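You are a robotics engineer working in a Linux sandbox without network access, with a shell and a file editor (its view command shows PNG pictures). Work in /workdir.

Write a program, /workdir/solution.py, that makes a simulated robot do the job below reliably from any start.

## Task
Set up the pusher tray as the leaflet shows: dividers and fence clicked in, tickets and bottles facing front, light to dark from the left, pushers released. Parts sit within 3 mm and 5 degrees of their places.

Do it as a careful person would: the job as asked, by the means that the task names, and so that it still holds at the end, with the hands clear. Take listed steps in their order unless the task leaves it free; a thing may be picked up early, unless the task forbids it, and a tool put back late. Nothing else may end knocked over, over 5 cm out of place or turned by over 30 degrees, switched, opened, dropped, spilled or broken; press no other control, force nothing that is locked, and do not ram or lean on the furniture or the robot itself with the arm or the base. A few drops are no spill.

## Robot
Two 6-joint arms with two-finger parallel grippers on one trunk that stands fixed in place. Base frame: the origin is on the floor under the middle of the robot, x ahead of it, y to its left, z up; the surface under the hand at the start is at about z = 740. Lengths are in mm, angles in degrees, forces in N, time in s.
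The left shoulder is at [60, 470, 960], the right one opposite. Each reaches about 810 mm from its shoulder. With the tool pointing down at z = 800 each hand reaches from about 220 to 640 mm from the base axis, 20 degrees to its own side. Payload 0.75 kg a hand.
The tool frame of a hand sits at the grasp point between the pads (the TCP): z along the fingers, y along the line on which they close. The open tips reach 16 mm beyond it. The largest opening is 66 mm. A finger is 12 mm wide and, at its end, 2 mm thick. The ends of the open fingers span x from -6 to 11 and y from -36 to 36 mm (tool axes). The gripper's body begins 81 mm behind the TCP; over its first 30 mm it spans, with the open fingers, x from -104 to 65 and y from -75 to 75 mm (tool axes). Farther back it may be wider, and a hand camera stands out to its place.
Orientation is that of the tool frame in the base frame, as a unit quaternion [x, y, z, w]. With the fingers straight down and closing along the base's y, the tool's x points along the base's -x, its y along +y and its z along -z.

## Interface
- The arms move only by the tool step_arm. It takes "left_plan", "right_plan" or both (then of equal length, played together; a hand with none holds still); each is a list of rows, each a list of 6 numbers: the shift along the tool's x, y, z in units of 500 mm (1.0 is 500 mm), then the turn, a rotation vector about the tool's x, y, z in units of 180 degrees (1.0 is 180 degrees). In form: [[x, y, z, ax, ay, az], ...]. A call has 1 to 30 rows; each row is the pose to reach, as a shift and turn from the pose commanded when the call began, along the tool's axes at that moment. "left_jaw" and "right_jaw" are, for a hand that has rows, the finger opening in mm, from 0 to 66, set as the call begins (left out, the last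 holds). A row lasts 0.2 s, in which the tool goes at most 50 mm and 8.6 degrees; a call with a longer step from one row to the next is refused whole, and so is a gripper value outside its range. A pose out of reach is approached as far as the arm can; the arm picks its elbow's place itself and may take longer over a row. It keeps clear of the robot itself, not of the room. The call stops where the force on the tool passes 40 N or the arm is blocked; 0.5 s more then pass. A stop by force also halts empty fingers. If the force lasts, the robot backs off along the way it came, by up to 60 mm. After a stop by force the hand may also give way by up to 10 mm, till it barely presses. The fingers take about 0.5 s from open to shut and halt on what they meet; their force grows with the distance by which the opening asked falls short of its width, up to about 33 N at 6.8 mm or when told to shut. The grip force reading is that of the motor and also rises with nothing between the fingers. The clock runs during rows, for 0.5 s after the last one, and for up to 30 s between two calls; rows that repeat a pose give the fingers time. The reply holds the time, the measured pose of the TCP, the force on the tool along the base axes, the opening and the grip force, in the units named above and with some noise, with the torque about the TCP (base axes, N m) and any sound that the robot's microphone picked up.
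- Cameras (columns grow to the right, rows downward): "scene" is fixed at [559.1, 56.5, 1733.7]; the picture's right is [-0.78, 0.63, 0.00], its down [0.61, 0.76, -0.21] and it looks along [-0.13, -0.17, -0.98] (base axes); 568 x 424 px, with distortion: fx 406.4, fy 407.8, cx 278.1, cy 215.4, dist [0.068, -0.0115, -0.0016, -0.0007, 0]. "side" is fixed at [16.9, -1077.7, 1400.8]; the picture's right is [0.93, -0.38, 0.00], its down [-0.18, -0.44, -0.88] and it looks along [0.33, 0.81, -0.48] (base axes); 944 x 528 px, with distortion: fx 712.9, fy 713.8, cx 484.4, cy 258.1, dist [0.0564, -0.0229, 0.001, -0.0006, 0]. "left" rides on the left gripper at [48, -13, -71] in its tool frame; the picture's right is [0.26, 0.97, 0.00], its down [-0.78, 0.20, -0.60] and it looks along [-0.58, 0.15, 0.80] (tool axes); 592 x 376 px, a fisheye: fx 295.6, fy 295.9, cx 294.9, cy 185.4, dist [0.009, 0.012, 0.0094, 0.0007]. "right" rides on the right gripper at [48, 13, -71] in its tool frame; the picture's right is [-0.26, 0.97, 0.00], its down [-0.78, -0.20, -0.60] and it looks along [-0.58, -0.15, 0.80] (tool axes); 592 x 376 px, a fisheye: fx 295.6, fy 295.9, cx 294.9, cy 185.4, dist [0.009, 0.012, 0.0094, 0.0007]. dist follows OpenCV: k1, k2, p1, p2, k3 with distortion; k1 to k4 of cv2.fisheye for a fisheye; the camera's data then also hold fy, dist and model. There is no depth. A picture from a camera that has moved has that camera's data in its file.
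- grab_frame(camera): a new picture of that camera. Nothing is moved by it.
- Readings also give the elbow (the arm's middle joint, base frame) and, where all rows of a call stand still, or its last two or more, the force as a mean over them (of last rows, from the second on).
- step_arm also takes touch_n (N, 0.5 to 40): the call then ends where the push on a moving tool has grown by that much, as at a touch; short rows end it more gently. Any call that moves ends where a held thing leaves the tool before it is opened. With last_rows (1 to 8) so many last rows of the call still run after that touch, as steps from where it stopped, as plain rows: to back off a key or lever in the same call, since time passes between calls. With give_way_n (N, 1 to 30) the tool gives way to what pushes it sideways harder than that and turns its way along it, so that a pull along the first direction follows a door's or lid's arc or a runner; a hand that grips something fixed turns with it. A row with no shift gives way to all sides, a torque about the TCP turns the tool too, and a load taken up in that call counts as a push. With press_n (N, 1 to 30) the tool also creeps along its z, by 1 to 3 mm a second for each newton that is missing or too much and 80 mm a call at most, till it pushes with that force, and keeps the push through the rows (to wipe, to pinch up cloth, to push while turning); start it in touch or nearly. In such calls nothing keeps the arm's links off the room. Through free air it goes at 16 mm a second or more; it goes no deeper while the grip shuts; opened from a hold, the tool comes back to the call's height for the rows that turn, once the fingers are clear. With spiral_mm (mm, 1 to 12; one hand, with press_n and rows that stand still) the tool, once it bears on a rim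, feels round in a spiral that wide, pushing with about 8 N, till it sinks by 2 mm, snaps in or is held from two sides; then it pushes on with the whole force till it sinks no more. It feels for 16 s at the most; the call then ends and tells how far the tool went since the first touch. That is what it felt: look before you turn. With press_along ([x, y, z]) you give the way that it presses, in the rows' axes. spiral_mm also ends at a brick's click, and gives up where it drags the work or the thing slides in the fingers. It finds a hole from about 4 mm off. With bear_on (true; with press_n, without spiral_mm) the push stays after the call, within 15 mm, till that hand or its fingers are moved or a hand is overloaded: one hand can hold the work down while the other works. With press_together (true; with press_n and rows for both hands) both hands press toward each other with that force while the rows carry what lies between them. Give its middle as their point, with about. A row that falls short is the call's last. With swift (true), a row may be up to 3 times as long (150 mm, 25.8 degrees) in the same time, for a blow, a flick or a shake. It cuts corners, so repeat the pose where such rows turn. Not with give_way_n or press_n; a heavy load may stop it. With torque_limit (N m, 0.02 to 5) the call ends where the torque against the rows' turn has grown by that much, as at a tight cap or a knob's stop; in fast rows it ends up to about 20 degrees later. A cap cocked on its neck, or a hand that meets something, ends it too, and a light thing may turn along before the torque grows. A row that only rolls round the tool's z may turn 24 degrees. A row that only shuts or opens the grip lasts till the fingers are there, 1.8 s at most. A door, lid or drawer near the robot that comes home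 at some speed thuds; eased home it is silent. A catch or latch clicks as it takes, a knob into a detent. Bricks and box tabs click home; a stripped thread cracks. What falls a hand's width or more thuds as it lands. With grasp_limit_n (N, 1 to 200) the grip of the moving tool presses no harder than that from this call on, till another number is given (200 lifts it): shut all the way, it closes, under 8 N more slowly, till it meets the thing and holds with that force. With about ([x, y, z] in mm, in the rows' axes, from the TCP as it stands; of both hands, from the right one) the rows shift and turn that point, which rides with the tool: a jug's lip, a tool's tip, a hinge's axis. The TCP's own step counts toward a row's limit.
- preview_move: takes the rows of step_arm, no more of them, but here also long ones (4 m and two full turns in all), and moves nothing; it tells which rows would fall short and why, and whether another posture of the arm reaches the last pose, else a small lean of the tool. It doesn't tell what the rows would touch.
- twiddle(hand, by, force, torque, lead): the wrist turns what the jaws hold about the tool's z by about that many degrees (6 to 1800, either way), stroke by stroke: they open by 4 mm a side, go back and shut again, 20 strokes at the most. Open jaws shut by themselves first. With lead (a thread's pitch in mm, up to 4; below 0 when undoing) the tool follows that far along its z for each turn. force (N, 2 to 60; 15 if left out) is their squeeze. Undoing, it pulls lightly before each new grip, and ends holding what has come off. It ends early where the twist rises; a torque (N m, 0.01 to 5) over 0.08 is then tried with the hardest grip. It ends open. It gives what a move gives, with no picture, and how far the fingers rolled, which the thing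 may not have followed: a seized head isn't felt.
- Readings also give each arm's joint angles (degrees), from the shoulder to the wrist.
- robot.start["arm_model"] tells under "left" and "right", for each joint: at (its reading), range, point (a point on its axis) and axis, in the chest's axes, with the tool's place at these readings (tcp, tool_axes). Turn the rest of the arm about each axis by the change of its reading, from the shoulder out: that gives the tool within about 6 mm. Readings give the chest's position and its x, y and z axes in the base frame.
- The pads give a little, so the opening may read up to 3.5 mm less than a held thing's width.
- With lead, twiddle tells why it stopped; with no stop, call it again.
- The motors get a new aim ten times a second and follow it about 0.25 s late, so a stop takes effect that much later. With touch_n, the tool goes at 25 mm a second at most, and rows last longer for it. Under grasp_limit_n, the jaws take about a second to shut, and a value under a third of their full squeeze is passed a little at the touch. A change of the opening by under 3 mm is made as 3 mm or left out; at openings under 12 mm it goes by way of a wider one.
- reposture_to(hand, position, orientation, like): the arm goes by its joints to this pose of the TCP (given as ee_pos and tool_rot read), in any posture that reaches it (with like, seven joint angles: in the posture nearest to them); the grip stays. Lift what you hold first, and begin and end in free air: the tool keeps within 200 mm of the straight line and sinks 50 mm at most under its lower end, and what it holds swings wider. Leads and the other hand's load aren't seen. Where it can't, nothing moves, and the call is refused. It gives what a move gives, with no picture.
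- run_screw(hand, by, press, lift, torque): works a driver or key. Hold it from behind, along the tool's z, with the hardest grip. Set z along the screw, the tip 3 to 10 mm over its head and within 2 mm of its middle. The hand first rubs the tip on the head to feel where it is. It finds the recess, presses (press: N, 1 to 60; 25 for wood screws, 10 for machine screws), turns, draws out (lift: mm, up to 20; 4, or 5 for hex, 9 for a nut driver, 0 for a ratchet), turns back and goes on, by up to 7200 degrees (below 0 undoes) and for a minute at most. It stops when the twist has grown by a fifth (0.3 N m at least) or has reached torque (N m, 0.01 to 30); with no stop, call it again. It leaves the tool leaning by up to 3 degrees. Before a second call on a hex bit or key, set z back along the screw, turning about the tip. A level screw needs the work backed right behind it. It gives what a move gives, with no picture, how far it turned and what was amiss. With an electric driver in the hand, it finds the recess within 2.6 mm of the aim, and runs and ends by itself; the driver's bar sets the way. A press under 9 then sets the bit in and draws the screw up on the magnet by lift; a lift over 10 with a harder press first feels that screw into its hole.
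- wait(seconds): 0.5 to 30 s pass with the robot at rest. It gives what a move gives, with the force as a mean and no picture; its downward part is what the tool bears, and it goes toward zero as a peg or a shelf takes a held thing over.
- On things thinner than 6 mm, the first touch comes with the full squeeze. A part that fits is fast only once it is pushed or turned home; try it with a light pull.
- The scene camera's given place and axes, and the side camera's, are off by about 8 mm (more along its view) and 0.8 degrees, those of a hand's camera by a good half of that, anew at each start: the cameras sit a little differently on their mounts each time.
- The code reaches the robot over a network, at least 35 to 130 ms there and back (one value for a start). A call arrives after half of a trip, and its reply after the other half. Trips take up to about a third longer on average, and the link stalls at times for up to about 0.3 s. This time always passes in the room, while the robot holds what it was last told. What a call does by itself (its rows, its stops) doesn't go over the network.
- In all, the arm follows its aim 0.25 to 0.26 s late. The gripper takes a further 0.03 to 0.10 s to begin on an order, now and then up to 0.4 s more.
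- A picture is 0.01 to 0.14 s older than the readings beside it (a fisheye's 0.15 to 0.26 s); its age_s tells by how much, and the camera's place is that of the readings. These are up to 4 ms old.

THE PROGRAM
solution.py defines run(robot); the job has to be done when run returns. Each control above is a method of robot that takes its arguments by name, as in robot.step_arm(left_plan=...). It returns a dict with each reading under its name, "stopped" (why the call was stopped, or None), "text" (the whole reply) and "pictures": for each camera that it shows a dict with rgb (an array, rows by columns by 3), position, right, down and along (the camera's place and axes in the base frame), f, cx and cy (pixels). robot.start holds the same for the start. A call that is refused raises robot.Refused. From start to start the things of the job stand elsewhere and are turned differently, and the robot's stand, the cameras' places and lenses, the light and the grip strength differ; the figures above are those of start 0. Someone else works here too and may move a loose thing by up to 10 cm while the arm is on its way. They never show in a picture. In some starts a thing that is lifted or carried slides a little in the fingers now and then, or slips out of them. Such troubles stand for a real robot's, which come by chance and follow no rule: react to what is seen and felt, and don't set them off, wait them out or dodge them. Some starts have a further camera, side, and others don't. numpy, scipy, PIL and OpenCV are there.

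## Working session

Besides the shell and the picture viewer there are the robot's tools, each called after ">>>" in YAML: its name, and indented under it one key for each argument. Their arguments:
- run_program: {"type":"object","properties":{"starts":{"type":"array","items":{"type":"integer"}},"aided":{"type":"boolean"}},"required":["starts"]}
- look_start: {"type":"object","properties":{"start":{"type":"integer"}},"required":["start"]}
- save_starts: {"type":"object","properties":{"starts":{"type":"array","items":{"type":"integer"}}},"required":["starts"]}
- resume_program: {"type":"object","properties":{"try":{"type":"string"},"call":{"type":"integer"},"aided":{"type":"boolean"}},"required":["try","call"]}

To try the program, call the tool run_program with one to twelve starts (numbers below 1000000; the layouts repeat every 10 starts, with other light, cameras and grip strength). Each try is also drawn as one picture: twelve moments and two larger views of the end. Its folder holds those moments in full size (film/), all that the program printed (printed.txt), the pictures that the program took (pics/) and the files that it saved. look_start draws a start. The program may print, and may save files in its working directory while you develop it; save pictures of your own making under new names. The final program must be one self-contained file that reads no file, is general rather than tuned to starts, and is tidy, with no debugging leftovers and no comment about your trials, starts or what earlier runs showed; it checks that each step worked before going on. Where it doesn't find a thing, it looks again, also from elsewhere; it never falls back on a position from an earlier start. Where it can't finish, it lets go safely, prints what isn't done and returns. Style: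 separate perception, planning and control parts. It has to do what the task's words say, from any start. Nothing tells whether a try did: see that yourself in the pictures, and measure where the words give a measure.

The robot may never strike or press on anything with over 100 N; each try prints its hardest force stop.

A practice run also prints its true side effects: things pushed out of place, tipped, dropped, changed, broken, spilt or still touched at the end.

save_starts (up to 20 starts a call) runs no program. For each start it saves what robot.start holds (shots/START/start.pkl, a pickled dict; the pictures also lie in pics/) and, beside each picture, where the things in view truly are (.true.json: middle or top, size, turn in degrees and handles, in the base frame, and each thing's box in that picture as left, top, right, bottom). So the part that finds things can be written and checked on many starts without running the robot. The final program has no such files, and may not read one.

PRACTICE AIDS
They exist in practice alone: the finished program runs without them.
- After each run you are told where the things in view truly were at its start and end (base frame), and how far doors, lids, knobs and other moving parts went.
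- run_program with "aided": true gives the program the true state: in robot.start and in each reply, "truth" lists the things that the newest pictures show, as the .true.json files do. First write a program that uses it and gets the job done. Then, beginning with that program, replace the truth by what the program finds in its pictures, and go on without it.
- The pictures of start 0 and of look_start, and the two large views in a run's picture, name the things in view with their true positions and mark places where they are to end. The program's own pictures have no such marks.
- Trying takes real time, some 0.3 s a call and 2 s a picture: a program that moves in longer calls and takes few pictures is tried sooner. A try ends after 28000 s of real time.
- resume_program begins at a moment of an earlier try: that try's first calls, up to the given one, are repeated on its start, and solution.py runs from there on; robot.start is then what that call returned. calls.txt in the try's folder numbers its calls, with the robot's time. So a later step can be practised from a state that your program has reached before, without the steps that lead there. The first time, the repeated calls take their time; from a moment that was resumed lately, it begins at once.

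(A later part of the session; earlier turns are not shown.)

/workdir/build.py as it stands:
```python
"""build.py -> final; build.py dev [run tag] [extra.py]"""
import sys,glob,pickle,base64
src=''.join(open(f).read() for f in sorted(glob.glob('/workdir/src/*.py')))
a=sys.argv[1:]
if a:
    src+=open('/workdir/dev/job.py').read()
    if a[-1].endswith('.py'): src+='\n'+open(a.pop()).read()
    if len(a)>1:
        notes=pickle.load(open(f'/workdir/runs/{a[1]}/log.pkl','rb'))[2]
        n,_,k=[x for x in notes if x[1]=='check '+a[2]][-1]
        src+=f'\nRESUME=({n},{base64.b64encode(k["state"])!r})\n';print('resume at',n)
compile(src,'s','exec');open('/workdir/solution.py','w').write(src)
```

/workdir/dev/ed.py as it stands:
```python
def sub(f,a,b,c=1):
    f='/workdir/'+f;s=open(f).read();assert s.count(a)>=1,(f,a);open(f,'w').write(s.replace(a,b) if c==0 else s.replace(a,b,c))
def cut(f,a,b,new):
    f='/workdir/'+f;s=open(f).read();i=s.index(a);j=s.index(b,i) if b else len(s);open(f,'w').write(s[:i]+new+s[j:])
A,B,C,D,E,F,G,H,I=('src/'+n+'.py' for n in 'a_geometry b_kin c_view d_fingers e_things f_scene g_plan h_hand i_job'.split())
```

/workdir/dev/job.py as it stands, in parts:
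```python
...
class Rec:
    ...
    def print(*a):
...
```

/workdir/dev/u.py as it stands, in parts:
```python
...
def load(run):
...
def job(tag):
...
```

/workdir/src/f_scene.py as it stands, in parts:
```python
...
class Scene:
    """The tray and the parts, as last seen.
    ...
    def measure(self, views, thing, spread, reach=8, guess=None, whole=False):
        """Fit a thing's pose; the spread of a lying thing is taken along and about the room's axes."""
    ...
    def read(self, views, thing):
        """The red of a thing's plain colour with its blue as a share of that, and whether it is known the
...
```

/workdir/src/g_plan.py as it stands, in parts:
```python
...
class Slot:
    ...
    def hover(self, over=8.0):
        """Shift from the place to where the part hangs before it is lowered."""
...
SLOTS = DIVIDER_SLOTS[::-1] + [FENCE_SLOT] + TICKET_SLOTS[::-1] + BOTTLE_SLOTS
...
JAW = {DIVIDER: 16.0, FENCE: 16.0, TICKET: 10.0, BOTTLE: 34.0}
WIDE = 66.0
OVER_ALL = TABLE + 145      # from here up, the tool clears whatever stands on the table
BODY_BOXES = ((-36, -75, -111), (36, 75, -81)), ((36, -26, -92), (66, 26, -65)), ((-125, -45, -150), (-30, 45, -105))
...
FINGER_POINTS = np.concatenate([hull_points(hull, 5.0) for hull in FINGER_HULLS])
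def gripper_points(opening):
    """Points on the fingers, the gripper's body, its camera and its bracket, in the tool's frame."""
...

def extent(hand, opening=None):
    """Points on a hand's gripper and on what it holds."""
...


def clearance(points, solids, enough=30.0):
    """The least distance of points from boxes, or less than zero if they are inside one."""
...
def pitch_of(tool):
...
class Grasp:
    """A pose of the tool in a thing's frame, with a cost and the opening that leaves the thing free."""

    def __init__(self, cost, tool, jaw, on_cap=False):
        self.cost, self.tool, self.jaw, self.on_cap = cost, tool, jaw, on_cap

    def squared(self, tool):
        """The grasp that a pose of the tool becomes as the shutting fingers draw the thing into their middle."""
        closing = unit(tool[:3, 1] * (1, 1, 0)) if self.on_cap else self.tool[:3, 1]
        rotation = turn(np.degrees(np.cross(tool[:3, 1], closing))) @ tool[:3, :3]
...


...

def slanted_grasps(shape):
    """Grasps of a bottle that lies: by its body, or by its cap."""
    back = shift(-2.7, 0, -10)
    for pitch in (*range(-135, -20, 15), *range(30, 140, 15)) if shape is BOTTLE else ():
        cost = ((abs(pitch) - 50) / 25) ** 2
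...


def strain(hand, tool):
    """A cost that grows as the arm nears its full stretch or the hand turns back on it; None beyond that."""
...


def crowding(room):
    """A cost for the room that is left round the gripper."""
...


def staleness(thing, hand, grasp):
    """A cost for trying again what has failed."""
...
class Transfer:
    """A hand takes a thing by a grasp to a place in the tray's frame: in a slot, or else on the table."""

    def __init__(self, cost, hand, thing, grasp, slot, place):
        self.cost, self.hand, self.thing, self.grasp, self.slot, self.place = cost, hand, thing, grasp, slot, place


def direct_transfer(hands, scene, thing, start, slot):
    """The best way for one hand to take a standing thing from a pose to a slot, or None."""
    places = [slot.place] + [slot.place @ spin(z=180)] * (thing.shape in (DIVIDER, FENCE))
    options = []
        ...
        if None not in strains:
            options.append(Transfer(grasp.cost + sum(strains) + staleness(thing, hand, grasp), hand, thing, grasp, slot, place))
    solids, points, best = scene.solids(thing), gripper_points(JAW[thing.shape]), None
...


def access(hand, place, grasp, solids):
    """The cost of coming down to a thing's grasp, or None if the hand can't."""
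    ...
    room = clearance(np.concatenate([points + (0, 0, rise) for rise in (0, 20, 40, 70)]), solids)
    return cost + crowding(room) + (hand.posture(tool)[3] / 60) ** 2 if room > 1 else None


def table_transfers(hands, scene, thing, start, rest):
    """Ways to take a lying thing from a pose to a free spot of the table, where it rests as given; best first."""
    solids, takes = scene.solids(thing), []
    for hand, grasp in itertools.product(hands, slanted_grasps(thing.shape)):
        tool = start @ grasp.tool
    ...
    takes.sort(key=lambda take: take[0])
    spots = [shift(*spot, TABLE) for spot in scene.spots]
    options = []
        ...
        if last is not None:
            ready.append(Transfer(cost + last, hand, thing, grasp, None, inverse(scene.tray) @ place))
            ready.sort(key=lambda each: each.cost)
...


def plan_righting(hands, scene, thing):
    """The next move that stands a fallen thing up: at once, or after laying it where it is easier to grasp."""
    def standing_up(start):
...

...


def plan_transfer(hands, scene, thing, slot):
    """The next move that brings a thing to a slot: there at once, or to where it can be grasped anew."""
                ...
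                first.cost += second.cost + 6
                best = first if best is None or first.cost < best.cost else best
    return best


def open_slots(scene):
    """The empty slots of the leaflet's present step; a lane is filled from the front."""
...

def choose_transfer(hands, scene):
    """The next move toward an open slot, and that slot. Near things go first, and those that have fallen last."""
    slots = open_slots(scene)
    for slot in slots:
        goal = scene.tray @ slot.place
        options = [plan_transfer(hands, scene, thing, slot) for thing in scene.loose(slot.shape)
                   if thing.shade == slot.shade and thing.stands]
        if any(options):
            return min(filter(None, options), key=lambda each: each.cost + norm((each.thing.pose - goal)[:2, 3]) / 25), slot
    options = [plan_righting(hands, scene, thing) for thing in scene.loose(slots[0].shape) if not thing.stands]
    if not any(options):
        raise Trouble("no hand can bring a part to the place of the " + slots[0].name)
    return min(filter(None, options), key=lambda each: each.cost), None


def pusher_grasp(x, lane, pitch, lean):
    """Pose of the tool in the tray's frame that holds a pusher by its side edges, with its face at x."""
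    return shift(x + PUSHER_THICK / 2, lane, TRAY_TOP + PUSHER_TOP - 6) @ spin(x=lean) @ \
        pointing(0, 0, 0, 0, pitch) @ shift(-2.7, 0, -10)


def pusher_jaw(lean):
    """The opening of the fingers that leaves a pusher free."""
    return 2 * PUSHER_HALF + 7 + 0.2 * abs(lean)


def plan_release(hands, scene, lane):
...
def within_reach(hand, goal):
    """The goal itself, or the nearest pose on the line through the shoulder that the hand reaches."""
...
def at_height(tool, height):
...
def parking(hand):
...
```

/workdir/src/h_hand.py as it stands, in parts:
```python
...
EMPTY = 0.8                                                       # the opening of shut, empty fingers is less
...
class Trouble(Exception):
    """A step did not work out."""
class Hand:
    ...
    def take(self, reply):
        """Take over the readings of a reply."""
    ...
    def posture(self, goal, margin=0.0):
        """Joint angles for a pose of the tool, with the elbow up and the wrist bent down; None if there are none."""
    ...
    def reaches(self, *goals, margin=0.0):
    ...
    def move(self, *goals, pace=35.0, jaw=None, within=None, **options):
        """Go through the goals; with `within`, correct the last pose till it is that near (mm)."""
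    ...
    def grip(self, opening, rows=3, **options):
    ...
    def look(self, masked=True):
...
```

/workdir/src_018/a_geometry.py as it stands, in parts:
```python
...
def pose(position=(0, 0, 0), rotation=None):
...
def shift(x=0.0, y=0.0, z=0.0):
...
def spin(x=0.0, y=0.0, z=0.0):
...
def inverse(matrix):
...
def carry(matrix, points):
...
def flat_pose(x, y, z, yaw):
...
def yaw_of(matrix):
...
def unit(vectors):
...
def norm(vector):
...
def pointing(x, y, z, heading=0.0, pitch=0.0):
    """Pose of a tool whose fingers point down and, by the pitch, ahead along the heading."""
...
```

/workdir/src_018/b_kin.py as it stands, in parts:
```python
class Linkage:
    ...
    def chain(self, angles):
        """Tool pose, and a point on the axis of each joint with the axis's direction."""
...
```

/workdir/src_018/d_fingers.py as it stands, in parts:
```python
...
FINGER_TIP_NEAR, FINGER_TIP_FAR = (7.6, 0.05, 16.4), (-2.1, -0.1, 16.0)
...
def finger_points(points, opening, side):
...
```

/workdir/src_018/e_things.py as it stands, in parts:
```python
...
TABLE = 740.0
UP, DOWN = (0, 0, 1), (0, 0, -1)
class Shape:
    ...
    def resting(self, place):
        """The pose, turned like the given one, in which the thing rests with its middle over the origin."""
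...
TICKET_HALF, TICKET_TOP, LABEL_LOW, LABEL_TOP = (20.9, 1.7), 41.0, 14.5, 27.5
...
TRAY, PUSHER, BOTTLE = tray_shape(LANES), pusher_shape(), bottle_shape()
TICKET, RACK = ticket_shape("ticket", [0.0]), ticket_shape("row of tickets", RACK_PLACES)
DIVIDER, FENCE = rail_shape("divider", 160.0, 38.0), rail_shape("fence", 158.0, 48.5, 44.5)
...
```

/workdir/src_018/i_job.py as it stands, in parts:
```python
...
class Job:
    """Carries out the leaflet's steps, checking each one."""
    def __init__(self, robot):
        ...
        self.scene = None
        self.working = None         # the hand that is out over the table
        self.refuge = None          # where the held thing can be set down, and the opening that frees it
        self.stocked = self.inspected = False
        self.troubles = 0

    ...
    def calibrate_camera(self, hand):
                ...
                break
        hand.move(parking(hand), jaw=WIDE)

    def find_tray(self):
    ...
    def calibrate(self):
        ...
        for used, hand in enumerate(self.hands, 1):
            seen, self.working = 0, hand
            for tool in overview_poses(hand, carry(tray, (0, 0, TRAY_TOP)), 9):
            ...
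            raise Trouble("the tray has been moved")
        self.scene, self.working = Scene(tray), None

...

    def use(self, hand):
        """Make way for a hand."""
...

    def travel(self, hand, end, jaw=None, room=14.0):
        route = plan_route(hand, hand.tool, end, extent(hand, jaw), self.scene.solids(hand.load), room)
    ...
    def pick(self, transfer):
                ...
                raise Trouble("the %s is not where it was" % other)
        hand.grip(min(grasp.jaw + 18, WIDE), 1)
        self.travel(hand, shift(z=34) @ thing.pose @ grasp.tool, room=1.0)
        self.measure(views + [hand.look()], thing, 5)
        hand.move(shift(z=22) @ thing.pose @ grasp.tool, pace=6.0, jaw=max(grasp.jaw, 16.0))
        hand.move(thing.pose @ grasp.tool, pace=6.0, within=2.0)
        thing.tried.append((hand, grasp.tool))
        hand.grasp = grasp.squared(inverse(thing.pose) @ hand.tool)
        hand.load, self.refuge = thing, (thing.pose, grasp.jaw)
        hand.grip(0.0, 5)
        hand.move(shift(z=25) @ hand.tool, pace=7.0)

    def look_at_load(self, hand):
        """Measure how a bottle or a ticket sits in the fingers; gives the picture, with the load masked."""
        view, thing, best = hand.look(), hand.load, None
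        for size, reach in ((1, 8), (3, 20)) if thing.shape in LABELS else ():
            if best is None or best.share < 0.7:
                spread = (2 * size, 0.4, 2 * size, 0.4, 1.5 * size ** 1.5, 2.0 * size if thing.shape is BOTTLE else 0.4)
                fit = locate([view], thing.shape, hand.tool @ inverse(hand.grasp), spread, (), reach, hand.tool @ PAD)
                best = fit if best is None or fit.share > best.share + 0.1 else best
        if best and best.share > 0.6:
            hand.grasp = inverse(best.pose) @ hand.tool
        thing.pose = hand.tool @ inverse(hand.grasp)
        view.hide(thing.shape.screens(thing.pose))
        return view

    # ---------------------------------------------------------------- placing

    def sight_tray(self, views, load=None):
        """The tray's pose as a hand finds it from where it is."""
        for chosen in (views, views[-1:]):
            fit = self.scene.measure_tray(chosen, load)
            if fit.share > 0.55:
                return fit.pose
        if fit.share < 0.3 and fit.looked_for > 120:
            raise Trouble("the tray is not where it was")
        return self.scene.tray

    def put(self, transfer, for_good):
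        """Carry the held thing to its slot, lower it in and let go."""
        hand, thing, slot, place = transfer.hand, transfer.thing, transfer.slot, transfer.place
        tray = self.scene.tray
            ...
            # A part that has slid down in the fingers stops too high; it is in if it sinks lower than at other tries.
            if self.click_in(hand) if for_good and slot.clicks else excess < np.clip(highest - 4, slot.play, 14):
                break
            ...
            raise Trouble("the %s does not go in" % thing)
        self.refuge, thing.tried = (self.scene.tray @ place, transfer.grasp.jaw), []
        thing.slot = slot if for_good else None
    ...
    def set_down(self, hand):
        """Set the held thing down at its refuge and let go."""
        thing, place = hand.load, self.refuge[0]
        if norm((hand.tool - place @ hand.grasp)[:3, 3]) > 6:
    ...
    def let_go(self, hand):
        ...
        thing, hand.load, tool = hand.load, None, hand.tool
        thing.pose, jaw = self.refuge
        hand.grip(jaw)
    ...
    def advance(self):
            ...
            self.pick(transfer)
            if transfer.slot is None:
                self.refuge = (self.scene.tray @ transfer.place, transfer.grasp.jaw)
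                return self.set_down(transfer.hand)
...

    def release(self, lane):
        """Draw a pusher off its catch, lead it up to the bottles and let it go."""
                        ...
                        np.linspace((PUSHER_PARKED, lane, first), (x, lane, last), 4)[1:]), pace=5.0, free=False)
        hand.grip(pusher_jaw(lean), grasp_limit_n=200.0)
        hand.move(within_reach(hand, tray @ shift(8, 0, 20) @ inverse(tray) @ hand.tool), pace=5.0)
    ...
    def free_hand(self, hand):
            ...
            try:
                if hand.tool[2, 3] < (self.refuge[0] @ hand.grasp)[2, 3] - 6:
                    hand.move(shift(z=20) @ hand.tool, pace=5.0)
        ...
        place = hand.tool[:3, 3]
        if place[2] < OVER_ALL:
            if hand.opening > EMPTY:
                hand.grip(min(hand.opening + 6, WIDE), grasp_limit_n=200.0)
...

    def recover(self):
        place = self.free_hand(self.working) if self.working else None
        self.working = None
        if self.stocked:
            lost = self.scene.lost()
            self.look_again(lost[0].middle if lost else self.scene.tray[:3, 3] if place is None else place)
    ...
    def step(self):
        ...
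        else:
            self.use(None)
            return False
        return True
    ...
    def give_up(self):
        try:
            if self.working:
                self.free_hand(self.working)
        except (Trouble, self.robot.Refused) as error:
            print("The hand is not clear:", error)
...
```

```bash
cd /workdir && PYTHONPATH=dev python3 - <<'X'
from ed import *
sub(G,'''def extent(hand, opening=None):''','''def gripper_solids(tool, opening):
    """Boxes that a gripper fills."""
    pieces = [finger_points(FINGER_POINTS[(FINGER_POINTS[:, 2] > back) & (FINGER_POINTS[:, 2] < front)], opening, side)
              for side in (1, -1) for back, front in ((-76, -38), (-42, -15), (-19, 3), (0, 18))]
    return [(tool, np.min(points, axis=0), np.max(points, axis=0)) for points in pieces + list(BODY_BOXES)]


def extent(hand, opening=None):''')
sub(G,'''    """A pose of the tool in a thing's frame, with a cost and the opening that leaves the thing free."""

    def __init__(self, cost, tool, jaw, on_cap=False):
        self.cost, self.tool, self.jaw, self.on_cap = cost, tool, jaw, on_cap
''','''    """A pose of the tool in a thing's frame, with a cost and the opening that leaves the thing free.

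    For a grasp `by_edges`, the fingertips go on down to what the thing lies on, and they squeeze gently.
    """

    def __init__(self, cost, tool, jaw, on_cap=False, by_edges=False):
        self.cost, self.tool, self.jaw, self.on_cap, self.by_edges = cost, tool, jaw, on_cap, by_edges
''')
sub(G,'''    for pitch in (*range(-135, -20, 15), *range(30, 140, 15)) if shape is BOTTLE else ():''','''    for pitch in (*range(-135, -20, 15), *range(30, 140, 15)):''')
sub(G,'''def slanted_grasps(shape):''','''def slanted_grasps():''')
sub(G,'slanted_grasps(thing.shape)','slanted_grasps()')
sub(G,'''def strain(hand, tool):''','''def flat_grasps(shape):
    """Grasps of a fallen rail or ticket that leave its top free: by its edges, or a ticket by its faces."""
    tip, top = shift(-FINGER_TIP_NEAR[0], 0, -17), shape.high[2]
    if shape is TICKET:
        spots, across, width = [(0, 0, 12), (0, 0, 20)], 90, 2 * TICKET_HALF[0]
    else:
        spots, across, width = [(x, 0, top / 2) for x in (-60, -42, 42, 60)], 0, top
    for spot, face, flip, pitch in itertools.product(spots, (90, -90), (0, 180), range(0, 50, 10)):
        yield Grasp((pitch / 18) ** 2 + (spot[0] / 50) ** 2,
                    shift(*spot) @ spin(x=face) @ pointing(0, 0, 3, across + flip, pitch) @ tip, width + 14, by_edges=True)
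    for angle, flip in itertools.product(range(75, 290, 15), (0, 180)) if shape is TICKET else ():
        yield Grasp(((abs(angle - 180) - 70) / 40) ** 2,
                    shift(z=17) @ spin(y=angle) @ pointing(0, 0, 26, flip), JAW[TICKET] + 4)


def strain(hand, tool):''')
sub(G,'''    """A hand takes a thing by a grasp to a place in the tray's frame: in a slot, or else on the table."""

    def __init__(self, cost, hand, thing, grasp, slot, place):
        self.cost, self.hand, self.thing, self.grasp, self.slot, self.place = cost, hand, thing, grasp, slot, place


def direct_transfer(hands, scene, thing, start, slot):
    """The best way for one hand to take a standing thing from a pose to a slot, or None."""
''','''    """A hand takes a thing by a grasp to a place in the tray's frame.

    That is in a slot, or in the air if the other hand takes it `onward` from there, or else on the table.
    """

    def __init__(self, cost, hand, thing, grasp, place, slot=None, onward=None):
        self.cost, self.hand, self.thing, self.grasp, self.place = cost, hand, thing, grasp, place
        self.slot, self.onward = slot, onward


def cheapest(transfers):
    return min(filter(None, transfers), key=lambda each: each.cost, default=None)


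def direct_transfer(hands, scene, thing, start, slot, holder=()):
    """The best way for one hand to take a thing by its top from a pose to a slot, or None.

    `holder` are the boxes of a gripper that holds the thing at first.
    """
''')
cut(G,'''            options.append(Transfer(grasp.cost + sum(strains)''','''def access(''','''            cost = grasp.cost + sum(strains) + staleness(thing, hand, grasp)
            options.append(Transfer(cost, hand, thing, grasp, place, slot))
    solids, points, best = scene.solids(thing), gripper_points(JAW[thing.shape]), None
    for option in sorted(options, key=lambda each: each.cost):
        if best and option.cost > best.cost:
            break
        tool = option.grasp.tool
        ends = [start @ tool, scene.tray @ option.place @ tool]
        if option.hand.reaches(*ends, shift(z=35) @ ends[0], scene.tray @ slot.hover(20) @ option.place @ tool):
            option.cost += sum(crowding(clearance(carry(end, points), boxes))
                               for end, boxes in zip(ends, (solids + list(holder), solids)))
            best = cheapest([best, option])
    return best


''')
cut(G,'''def table_transfers(''','''    spots = [shift(''','''def ways_to_take(hands, scene, thing, start, grasps):
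    """The cost, hand and grasp of each way to take a fallen thing from above; best first."""
    solids, takes = scene.solids(thing), []
    for hand, grasp in itertools.product(hands, grasps):
        tool = start @ grasp.tool
        cost = access(hand, start, grasp, solids) if abs(tool[2, 1]) < 0.6 and tool[2, 2] < -0.45 else None
        if cost is not None:
            takes.append((grasp.cost + cost + (tool[2, 1] / 0.15) ** 2 + staleness(thing, hand, grasp), hand, grasp))
    return sorted(takes, key=lambda take: take[0])


def table_transfers(hands, scene, thing, start, rest):
    """Ways to take a lying bottle from a pose to a free spot of the table, where it rests as given; best first."""
    solids = scene.solids(thing)
    takes = ways_to_take(hands, scene, thing, start,
                         [grasp for grasp in slanted_grasps() if (rest @ grasp.tool)[2, 2] < 0.01])
''')
sub(G,"Transfer(cost + last, hand, thing, grasp, None, inverse(scene.tray) @ place)","Transfer(cost + last, hand, thing, grasp, inverse(scene.tray) @ place)")
sub(G,'''def plan_righting(hands, scene, thing):
    """The next move that stands a fallen thing up: at once''','''def plan_handover(hands, scene, thing):
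    """The best way to stand a fallen rail or ticket in a slot: one hand lifts it, and the other takes its top."""
    taken = [other.slot for other in scene.things]
    slots, best = [slot for slot in SLOTS if slot.shape is thing.shape and slot not in taken], None
    for cost, giver, grasp in ways_to_take(hands, scene, thing, thing.pose, list(flat_grasps(thing.shape))):
        if best and cost + best.onward.cost > best.cost - 1:
            break
        # In the air, the two tools lean toward each other from their shoulders.
        up, across = -unit(grasp.tool[:3, 2] + DOWN), giver.sign * unit(DOWN - grasp.tool[:3, 2])
        own = inverse(pose(thing.shape.middle, np.c_[np.cross(across, up), across, up]))
        for lean, slot in itertools.product((0, 20, 40), slots):
            meeting = shift(370, 0, TABLE + 190) @ spin(y=-lean) @ own
            tool = meeting @ grasp.tool
            onward = giver.reaches(tool, tool @ shift(z=-50)) and direct_transfer(
                [hand for hand in hands if hand is not giver], scene, thing, meeting, slot, gripper_solids(tool, grasp.jaw - 8))
            if onward:
                total = cost + onward.cost + (giver.posture(tool)[3] / 60) ** 2
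                best = cheapest([best, Transfer(total, giver, thing, grasp, inverse(scene.tray) @ meeting, None, onward)])
    return best


def plan_righting(hands, scene, thing):
    """The next move that stands a fallen bottle up: at once''')
sub(G,"                best = first if best is None or first.cost < best.cost else best\n","                best = cheapest([best, first])\n")
cut(G,'''def choose_transfer(''','''def pusher_grasp(''','''def choose_transfer(hands, scene):
    """The next move, and the slot that it leads toward, if any.

    What has fallen on the tray goes first, then what stands, the nearest first, and then what lies on the table.
    """
    def recovery(things):
        transfer = cheapest((plan_righting if thing.shape is BOTTLE else plan_handover)(hands, scene, thing)
                            for thing in things if not thing.stands)
        if transfer:
            yield transfer, transfer.onward.slot if transfer.onward and transfer.onward.slot.clicks else None

    def filling(slot):
        goal = scene.tray @ slot.place
        options = [plan_transfer(hands, scene, thing, slot) for thing in scene.loose(slot.shape)
                   if thing.shade == slot.shade and thing.stands]
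        if any(options):
            yield min(filter(None, options), key=lambda each: each.cost + norm((each.thing.pose - goal)[:2, 3]) / 25), slot

    slots = open_slots(scene)
    loose = scene.loose(slots[0].shape)
    for choice in itertools.chain(recovery(filter(scene.in_tray, loose)), *map(filling, slots), recovery(loose)):
        return choice
    raise Trouble("no hand can bring a part to the place of the " + slots[0].name)


''')
# job
sub(I,'''        self.working = None         # the hand that is out over the table
        self.refuge = None          # where the held thing can be set down, and the opening that frees it
''','''        self.out = []       # the hands that are out over the table
''')
sub(I,"seen, self.working = 0, hand","seen, self.out = 0, [hand]")
sub(I,"self.scene, self.working = Scene(tray), None","self.scene, self.out = Scene(tray), []")
cut(I,'''    def use(self, hand):''','''    def travel(''','''    def use(self, *hands):
        """Make way for the given hands."""
        for other in self.out:
            if other not in hands:
                self.travel(other, parking(other))
        self.out = list(hands)

''')
sub(I,"            self.use(None)\n","            self.use()\n")
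cut(I,'''        hand.grip(min(grasp.jaw + 18, WIDE), 1)''','''    def look_at_load(''','''        hand.grip(min(grasp.jaw + 18, WIDE), 1)
        self.travel(hand, shift(z=34) @ thing.pose @ grasp.tool, room=1.0)
        self.measure(views + [hand.look()], thing, 5)
        hand.move(shift(z=22) @ thing.pose @ grasp.tool, pace=6.0, jaw=max(grasp.jaw, 16.0))
        hand.move(thing.pose @ grasp.tool, pace=6.0, within=2.0)
        if grasp.by_edges:
            hand.move(shift(z=-8) @ thing.pose @ grasp.tool, pace=2.5, free=False)
        thing.tried.append((hand, grasp.tool))
        self.close_on(transfer, thing.pose)
        hand.move(shift(z=25) @ hand.tool, pace=7.0)

    def close_on(self, transfer, refuge):
        """Shut the fingers on a thing, which can be set down at the given pose if need be."""
        hand, thing, grasp = transfer.hand, transfer.thing, transfer.grasp
        held = grasp.squared(inverse(thing.pose) @ hand.tool)
        hand.grip(0.0, 8 if grasp.by_edges else 5, grasp_limit_n=10.0 if grasp.by_edges else 200.0)
        if hand.opening < (grasp.jaw - 22 if grasp.by_edges else EMPTY):
            raise Trouble("the %s hand has missed the %s" % (hand.side, thing))
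        hand.load, hand.grasp, hand.refuge = thing, held, (refuge, grasp.jaw)

    def hand_over(self, transfer):
        """Hold a thing out to the other hand, which takes it by its top."""
        scene, giver, thing, onward = self.scene, transfer.hand, transfer.thing, transfer.onward
        taker, views = onward.hand, []
        self.travel(giver, scene.tray @ transfer.place @ giver.grasp)
        thing.pose, scene.holder = giver.tool @ inverse(giver.grasp), gripper_solids(giver.tool, giver.opening)
        self.use(taker, giver)
        for back, jaw, reach in ((75, WIDE, 16), (32, 34.0, 8)):
            self.travel(taker, within_reach(taker, thing.pose @ onward.grasp.tool @ shift(z=-back)), jaw, 1.0)
            views.append(taker.look())
            fit = scene.measure(views, thing, (3, 3, 3, 2, 2, 2), reach)
            thing.pose = fit.pose if fit.share > 0.45 else thing.pose
        taker.move(thing.pose @ onward.grasp.tool, pace=5.0, jaw=24.0, within=2.0)
        self.close_on(onward, scene.tray @ onward.place)
        giver.load = None
        giver.grip(transfer.grasp.jaw)
        giver.move(giver.tool @ shift(z=-50), pace=7.0)
        scene.holder = gripper_solids(taker.tool, taker.opening)
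        self.use(taker)
        scene.holder = []

''')
sub(I,"self.refuge, thing.tried = (","hand.refuge, thing.tried = (")
sub(I,"hand.load, self.refuge[0]","hand.load, hand.refuge[0]")
sub(I,"thing.pose, jaw = self.refuge","thing.pose, jaw = hand.refuge")
sub(I,"(self.refuge[0] @ hand.grasp)","(hand.refuge[0] @ hand.grasp)")
cut(I,'''            if transfer.slot is None:
''','''    def release(''','''            if transfer.onward:
                self.hand_over(transfer)
                transfer = transfer.onward
            if transfer.slot is None:
                transfer.hand.refuge = (self.scene.tray @ transfer.place, transfer.grasp.jaw)
                return self.set_down(transfer.hand)
            self.put(transfer, transfer.slot is goal)
            transfer = goal not in (None, transfer.slot) and plan_transfer(self.hands, self.scene, transfer.thing, goal)

''')
sub(I,"hand.grip(pusher_jaw(lean), grasp_limit_n=200.0)","hand.grip(pusher_jaw(lean))")
cut(I,'''        if place[2] < OVER_ALL:
''','''        hand.move(parking(hand), jaw=WIDE)
        hand.settle_in''','''        if place[2] < OVER_ALL or len(self.out) > 1:
            hand.grip(min(hand.opening + 8, WIDE))
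            hand.move(within_reach(hand, hand.tool @ shift(z=-40) if place[2] > OVER_ALL else shift(z=30) @ hand.tool),
                      pace=8.0)
            hand.move(within_reach(hand, at_height(hand.tool, max(OVER_ALL, hand.tool[2, 3]))), pace=15.0)
''')
cut(I,'''    def recover(self):''','''        if self.stocked:
            lost''','''    def free_hands(self):
        """Bring both hands back empty, first the one that holds nothing; gives the place where one of them was."""
        place = None
        if self.scene:
            self.scene.holder = []
        for hand in sorted(self.out, key=lambda each: bool(each.load)):
            place = self.free_hand(hand)
            self.out.remove(hand)
        return place

    def recover(self):
        place = self.free_hands()
''')
sub(I,'''            if self.working:
                self.free_hand(self.working)
''','''            self.free_hands()
''')
sub(I,"np.clip(highest - 4, slot.play, 14)","np.clip(highest - 3.5, slot.play, 14)")
X
cat > dev/n11.py <<'X'
exec(open('/workdir/dev/u.py').read())
rng=np.random.default_rng(1)
for r in sys.argv[1:]:
  load(r)
  for tag,shape in (('divider 1',DIVIDER),('fence',FENCE),('ivory ticket',TICKET)):
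    try: job(tag)
    except IndexError: print('no',tag);continue
    for k in range(3):
        j=job(tag);S=j.scene;t=S.loose(shape)[0];rest=shape.rests[1+(k==2 and shape is TICKET)]
        if shape is TICKET and k==1: rest=shape.resting(spin(y=90))
        while 1:
            p=flat_pose(rng.uniform(270,560),rng.uniform(60,300),TABLE,rng.uniform(-180,180))@rest
            if clearance(carry(p,shape.skin),S.solids(t)[1:])>12:break
        t.pose=p;t0=time.time();a=plan_handover(j.hands,S,t)
        print(r[5:],shape.name,t.middle.round(),round(yaw_of(p)),round(time.time()-t0,1),'s',a and (a.hand.side,round(a.cost,1),round(a.onward.cost,1),a.onward.slot.name,'g',a.grasp.tool[:3,3].round(),a.hand.posture(S.tray@a.place@a.grasp.tool).round(),'t',round(pitch_of(a.onward.grasp.tool)),a.onward.hand.posture(S.tray@a.place@a.onward.grasp.tool).round()))
X
python3 dev/n11.py 018_start60 018_start67 018_start78
```

```text
tart60 divider [510. 158. 743.] 18 0.2 s ('left', np.float64(5.6), np.float64(2.4), 'divider 1', 'g', array([-34.,  20.,  19.]), array([48., 18., 99., 55., 36., 13.]), 't', 25, array([  37.,   37.,   71.,   56.,   79., -170.]))
tart60 divider [549. 234. 743.] 15 0.3 s ('left', np.float64(5.4), np.float64(2.4), 'divider 1', 'g', array([-34.,  20.,  19.]), array([48., 18., 99., 55., 36., 13.]), 't', 25, array([  37.,   37.,   71.,   56.,   79., -170.]))
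tart60 divider [495. 207. 743.] 150 0.1 s ('left', np.float64(3.8), np.float64(0.9), 'divider 1', 'g', array([34., 20., 19.]), array([  42.,   27.,   86.,   53.,   44., -168.]), 't', 25, array([ 53.,  16., 105.,  11.,  13.,  57.]))
tart60 fence [442. 122. 743.] 122 0.1 s ('left', np.float64(2.8), np.float64(0.2), 'fence', 'g', array([34., 20., 24.]), array([  42.,   27.,   86.,   53.,   44., -168.]), 't', 5, array([45., 20., 96., 52., 39., 12.]))
tart60 fence [418. 183. 743.] 91 0.2 s ('left', np.float64(2.8), np.float64(0.1), 'fence', 'g', array([-50.,  20.,  24.]), array([  50.,   17.,  102.,   57.,   34., -168.]), 't', 0, array([43., 22., 93., 53., 46., 11.]))
tart60 fence [520. 270. 743.] -10 0.2 s ('left', np.float64(3.3), np.float64(0.6), 'fence', 'g', array([-34.,  20.,  24.]), array([48., 18., 99., 55., 36., 13.]), 't', 0, array([43., 22., 93., 53., 46., 11.]))
tart60 ticket [349.  62. 742.] 52 0.1 s ('left', np.float64(3.9), np.float64(2.7), 'ivory ticket', 'g', array([-0., 20., 28.]), array([ 46.,  22.,  92.,  53.,  40., -77.]), 't', 0, array([  43.,   21.,   93.,   53.,   47., -169.]))
tart60 ticket [479. 261. 761.] -79 0.2 s ('left', np.float64(2.2), np.float64(1.1), 'ivory ticket', 'g', array([-26.,   0.,  17.]), array([ 44.,  21.,  94.,  55.,  40., -79.]), 't', 0, array([ 43.,  21.,  93.,  53.,  46., -79.]))
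tart60 ticket [549.  96. 742.] -6 0.2 s ('left', np.float64(6.4), np.float64(1.2), 'ivory ticket', 'g', array([  0., -22.,  22.]), array([ 55.,  19.,  94.,   9.,  30., 135.]), 't', 0, array([53., 18., 93.,  7., 38., 45.]))
tart67 divider [529. 161. 743.] 32 0.3 s ('left', np.float64(8.4), np.float64(4.4), 'divider 1', 'g', array([-37.,  21.,  19.]), array([47., 18., 99., 52., 37., 16.]), 't', 35, array([  39.,   44.,   64.,   57.,   80., -160.]))
tart67 divider [510. 273. 743.] 58 0.2 s ('left', np.float64(6.2), np.float64(3.1), 'divider 1', 'g', array([50., 20., 19.]), array([40., 29., 81., 49., 46., 16.]), 't', 40, array([ 64.,  18., 107., -95.,  15., 163.]))
tart67 divider [522. 212. 743.] 112 0.1 s ('left', np.float64(6.0), np.float64(3.1), 'divider 1', 'g', array([34., 20., 19.]), array([  41.,   27.,   85.,   50.,   44., -164.]), 't', 40, array([ 64.,  18., 107., -95.,  15., 163.]))
tart67 fence [559. 118. 743.] -88 0.1 s ('left', np.float64(3.5), np.float64(0.0), 'fence', 'g', array([-37.,  21.,  24.]), array([ 53.,  14., 109.,  56.,  15.,   0.]), 't', 0, array([ 52.,  18., 103.,  45.,  16.,  13.]))
tart67 fence [472.  91. 743.] -45 0.1 s ('left', np.float64(3.2), np.float64(0.6), 'fence', 'g', array([-34.,  20.,  24.]), array([48., 19., 98., 52., 36., 16.]), 't', 0, array([47., 23., 92., 45., 37., 15.]))
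tart67 fence [440. 262. 743.] 82 0.2 s ('left', np.float64(2.8), np.float64(0.1), 'fence', 'g', array([-50.,  20.,  24.]), array([  49.,   17.,  101.,   53.,   35., -165.]), 't', 0, array([47., 23., 92., 45., 37., 15.]))
tart67 ticket [552. 246. 742.] 105 0.1 s ('left', np.float64(4.0), np.float64(2.8), 'ivory ticket', 'g', array([-0., 20., 20.]), array([ 44.,  23.,  92.,  51.,  40., -75.]), 't', 5, array([  45.,   24.,   89.,   47.,   44., -167.]))
tart67 ticket [490. 203. 761.] 150 0.1 s ('left', np.float64(2.3), np.float64(1.4), 'ivory ticket', 'g', array([-26.,   0.,  17.]), array([ 44.,  22.,  93.,  51.,  40., 105.]), 't', 0, array([ 47.,  22.,  93.,  46.,  37., -75.]))
tart67 ticket [470. 180. 742.] -152 0.1 s ('left', np.float64(2.4), np.float64(1.2), 'ivory ticket', 'g', array([  0., -20.,  28.]), array([ 45.,  23.,  91.,  50.,  40., -73.]), 't', 5, array([48., 20., 96., 44., 30., 17.]))
tart78 divider [493. 186. 743.] -126 0.2 s ('left', np.float64(38.3), np.float64(35.2), 'divider 1', 'g', array([-50.,  20.,  19.]), array([  51.,   18.,  102.,   48.,   37., -162.]), 't', 45, array([ 68.,  19., 109., -97.,  28., 171.]))
tart78 divider [413. 293. 743.] -77 0.2 s ('left', np.float64(38.1), np.float64(35.3), 'divider 1', 'g', array([-34.,  20.,  19.]), array([50., 19., 99., 46., 39., 19.]), 't', 45, array([ 68.,  19., 109., -97.,  28., 171.]))
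tart78 divider [487. 166. 743.] -105 0.1 s ('left', np.float64(10.4), np.float64(7.6), 'divider 1', 'g', array([50., 20., 19.]), array([42., 30., 82., 43., 49., 20.]), 't', 45, array([ 68.,  19., 109., -97.,  28., 171.]))
tart78 fence [446. 253. 743.] 47 0.1 s ('left', np.float64(2.5), np.float64(0.0), 'fence', 'g', array([50., 20., 24.]), array([47., 22., 93., 39., 29., 10.]), 't', 0, array([ 52.,  18., 103.,  48.,  20.,   4.]))
tart78 fence [520. 236. 743.] 37 0.2 s ('left', np.float64(3.2), np.float64(0.6), 'fence', 'g', array([-34.,  20.,  24.]), array([50., 19., 99., 46., 39., 19.]), 't', 0, array([46., 23., 92., 48., 41., 16.]))
tart78 fence [494. 187. 743.] 40 0.2 s ('left', np.float64(3.3), np.float64(0.6), 'fence', 'g', array([-34.,  20.,  24.]), array([50., 19., 99., 46., 39., 19.]), 't', 0, array([46., 23., 92., 48., 41., 16.]))
tart78 ticket [435.  98. 742.] 163 0.1 s ('left', np.float64(4.3), np.float64(3.1), 'ivory ticket', 'g', array([ 0., 20.,  4.]), array([ 45.,  23.,  95.,  48.,  42., 105.]), 't', 10, array([  43.,   27.,   85.,   50.,   55., -166.]))
tart78 ticket [478. 126. 761.] -132 0.1 s ('left', np.float64(3.1), np.float64(1.4), 'ivory ticket', 'g', array([-25.,   0.,  10.]), array([44., 22., 99., 62., 42., 91.]), 't', 10, array([  42.,   23.,  103.,   87.,   42., -113.]))
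tart78 ticket [426. 168. 742.] 165 0.1 s ('left', np.float64(2.6), np.float64(1.5), 'ivory ticket', 'g', array([  0., -20.,  28.]), array([ 47.,  23.,  91.,  45.,  43., -70.]), 't', 10, array([50., 19., 99., 44., 28., 21.]))
```

```bash
cd /workdir && PYTHONPATH=dev python3 - <<'X'
from ed import *
cut(G,'''def plan_handover(''','''def plan_righting(''','''def plan_handover(hands, scene, thing):
    """The best way to stand a fallen rail or ticket in a slot: one hand lifts it, and the other takes its top."""
    taken, options = [other.slot for other in scene.things], []
    slots = [slot for slot in SLOTS if slot.shape is thing.shape and slot not in taken]
    for cost, giver, grasp in ways_to_take(hands, scene, thing, thing.pose, list(flat_grasps(thing.shape)))[:12]:
        # In the air, the two tools lean toward each other from their shoulders.
        up, across = -unit(grasp.tool[:3, 2] + DOWN), giver.sign * unit(DOWN - grasp.tool[:3, 2])
        own = inverse(pose(thing.shape.middle, np.c_[np.cross(across, up), across, up]))
        takers = [hand for hand in hands if hand is not giver]
        for lean, slot in itertools.product((-10, 10, 30), slots):
            meeting = shift(370, 0, TABLE + 190) @ spin(y=-lean) @ own
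            tool = meeting @ grasp.tool
            if giver.reaches(tool, tool @ shift(z=-50)):
                onward = direct_transfer(takers, scene, thing, meeting, slot, gripper_solids(tool, grasp.jaw - 8))
                if onward and onward.cost < 20:
                    total = cost + onward.cost + wrist_cost(giver, tool) + wrist_cost(onward.hand, meeting @ onward.grasp.tool)
                    options.append(Transfer(total, giver, thing, grasp, inverse(scene.tray) @ meeting, None, onward))
    return cheapest(options)


''')
sub(G,"    return cost + crowding(room) + (hand.posture(tool)[3] / 60) ** 2 if room > 1 else None","    return cost + crowding(room) + wrist_cost(hand, tool) if room > 1 else None")
sub(G,'''def crowding(room):''','''def wrist_cost(hand, tool):
    """A cost for a forearm that is rolled far or a wrist that is nearly straight."""
    roll, bend = hand.posture(tool)[3:5]
    return (roll / 60) ** 2 + (max(30 - bend, 0) / 12) ** 2


def crowding(room):''')
X
python3 dev/n11.py 018_start78 018_start72 018_start67| sed 's/np.float64//g;s/array//g' | grep -v fence
```

```text
tart78 divider [549. 234. 743.] 15 1.2 s ('left', (12.4), (8.0), 'divider 1', 'g', ([43., 22., 19.]), ([41., 36., 75., 45., 56., 25.]), 't', 45, ([ 66.,  21.,  91., -35.,  39., 127.]))
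tart78 divider [495. 207. 743.] 150 0.7 s ('left', (12.1), (7.6), 'divider 1', 'g', ([34., 20., 19.]), ([  41.,   32.,   80.,   47.,   56., -157.]), 't', 45, ([ 65.,  17., 105., -68.,  22., 146.]))
tart78 divider [418. 183. 743.] 91 0.8 s ('left', (12.2), (7.6), 'divider 1', 'g', ([34., 20., 19.]), ([  41.,   32.,   80.,   47.,   56., -157.]), 't', 45, ([ 65.,  17., 105., -68.,  22., 146.]))
tart78 ticket [510. 273. 742.] 58 0.4 s ('left', (4.5), (2.6), 'ivory ticket', 'g', ([-0., 20., 28.]), ([ 44.,  27.,  86.,  47.,  53., -65.]), 't', 10, ([  41.,   31.,   80.,   53.,   64., -161.]))
tart78 ticket [341. 244. 761.] -104 0.6 s ('left', (3.9), (1.6), 'ivory ticket', 'g', ([-26.,   0.,  17.]), ([ 43.,  26.,  88.,  48.,  52., -67.]), 't', 10, ([ 42.,  25.,  95.,  68.,  47., -86.]))
tart78 ticket [470. 103. 742.] -37 1.0 s ('left', (3.6), (1.5), 'ivory ticket', 'g', ([ -0., -21.,  15.]), ([ 44.,  27.,  84.,  40.,  56., 119.]), 't', 10, ([48., 23., 89., 36., 43., 34.]))
tart72 divider [480. 217. 743.] -25 1.5 s ('left', (7.6), (3.8), 'divider 1', 'g', ([47., 21., 19.]), ([40., 35., 75., 50., 53., 24.]), 't', 45, ([ 62.,  20.,  98., -46.,  27., 128.]))
tart72 divider [522. 212. 743.] 112 1.2 s ('left', (8.6), (3.7), 'divider 1', 'g', ([34., 20., 19.]), ([  41.,   32.,   79.,   51.,   52., -157.]), 't', 45, ([ 62.,  19., 104., -67.,  19., 142.]))
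tart72 divider [440. 262. 743.] 82 1.5 s ('left', (8.4), (3.8), 'divider 1', 'g', ([47., 21., 19.]), ([40., 35., 75., 50., 53., 24.]), 't', 45, ([ 62.,  20.,  98., -46.,  27., 128.]))
tart72 ticket [412. 111. 742.] -132 0.5 s ('left', (4.3), (2.4), 'ivory ticket', 'g', ([ 0., 21., 15.]), ([ 44.,  27.,  84.,  45.,  51., 119.]), 't', 5, ([  42.,   30.,   79.,   45.,   60., -155.]))
tart72 ticket [417. 248. 761.] -74 0.6 s ('left', (3.3), (1.3), 'ivory ticket', 'g', ([-26.,   0.,  17.]), ([ 43.,  26.,  88.,  52.,  49., -68.]), 't', 5, ([ 41.,  25.,  91.,  59.,  48., -79.]))
tart72 ticket [493. 186. 742.] -126 0.4 s ('left', (3.1), (1.3), 'ivory ticket', 'g', ([  0., -20.,  28.]), ([ 44.,  27.,  85.,  51.,  49., -66.]), 't', 5, ([44., 24., 91., 48., 44., 21.]))
tart67 divider [550. 156. 743.] -74 1.4 s ('left', (8.0), (3.5), 'divider 1', 'g', ([43., 22., 19.]), ([39., 35., 75., 51., 53., 21.]), 't', 40, ([ 62.,  21.,  92., -27.,  30., 115.]))
tart67 divider [487. 166. 743.] -105 1.6 s ('left', (8.4), (3.3), 'divider 1', 'g', ([65., 21., 19.]), ([38., 38., 70., 50., 56., 22.]), 't', 40, ([ 62.,  19.,  98., -36.,  20., 116.]))
tart67 divider [560. 123. 743.] 126 0.9 s ('left', (11.0), (3.3), 'divider 1', 'g', ([52., 20., 19.]), ([  38.,   34.,   75.,   51.,   55., -159.]), 't', 45, ([ 64.,  19., 104., -70.,  16., 142.]))
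tart67 ticket [280. 105. 742.] 63 0.4 s ('left', (4.2), (2.3), 'ivory ticket', 'g', ([-0., 20., 28.]), ([ 42.,  27.,  85.,  52.,  50., -68.]), 't', 5, ([  43.,   28.,   84.,   49.,   53., -162.]))
tart67 ticket [435.  98. 761.] 163 0.2 s ('left', (3.0), (1.4), 'ivory ticket', 'g', ([-26.,   0.,  17.]), ([46., 19., 99., 51., 30., 99.]), 't', 0, ([ 49.,  19.,  98.,  45.,  27., -81.]))
tart67 ticket [478. 126. 742.] -132 0.4 s ('left', (3.1), (1.2), 'ivory ticket', 'g', ([  0., -20.,  20.]), ([ 42.,  26.,  87.,  53.,  50., -70.]), 't', 5, ([46., 23., 91., 45., 41., 22.]))
```

```bash
cd /workdir && cat > dev/drops.py <<'X'

DEV_TROUBLES=14
_pick=Job.pick;_count={}
def _dropping(J,t):
    _pick(J,t);h=t.hand;k=t.thing.shape.name
    if not t.thing.stands or t.slot is None: return
    _count[k]=_count.get(k,0)+1
    if (k,_count[k]) not in DROPS: return
    part,rise,roll=DROPS[k,_count[k]];S=J.scene
    P=h.tool@inverse(h.grasp);G=S.tray@t.place
    if part=='free':
        rng=np.random.default_rng(int(abs(J.robot.start['left_ee_pos'][0])*10)+len(k))
        for _ in range(500):
            xy=np.array([rng.uniform(300,500),h.sign*rng.uniform(60,330)])
            Q=shift(*(xy-P[:2,3]),0)@P
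            if clearance(carry(at_height(Q,TABLE),t.thing.shape.skin),S.solids(t.thing)[1:],60)>40:break
    else: Q=shift(*(part*(G-P)[:2,3]),0)@P
    Q=at_height(Q,TABLE+rise)@(spin(x=roll) if k!='bottle' else spin(y=roll))
    while clearance(carry(Q@h.grasp,extent(h)),S.solids(t.thing))<15: Q=shift(z=5)@Q
    J.travel(h,within_reach(h,Q@h.grasp));print('DROP',t.thing,(h.tool@inverse(h.grasp))[:3,3].round())
    h.load=None;h.grip(min(h.opening+12,66));h.grip(0.);h.load=t.thing
    raise Trouble('made-up slip')
Job.pick=_dropping
X
(cat dev/drops.py; echo "DROPS={('divider',2):('free',30,30),('fence',1):('free',30,-28),('ticket',1):('free',30,20)}") > dev/x7.py; python3 build.py dev dev/x7.py
```

```text
(no output)
```

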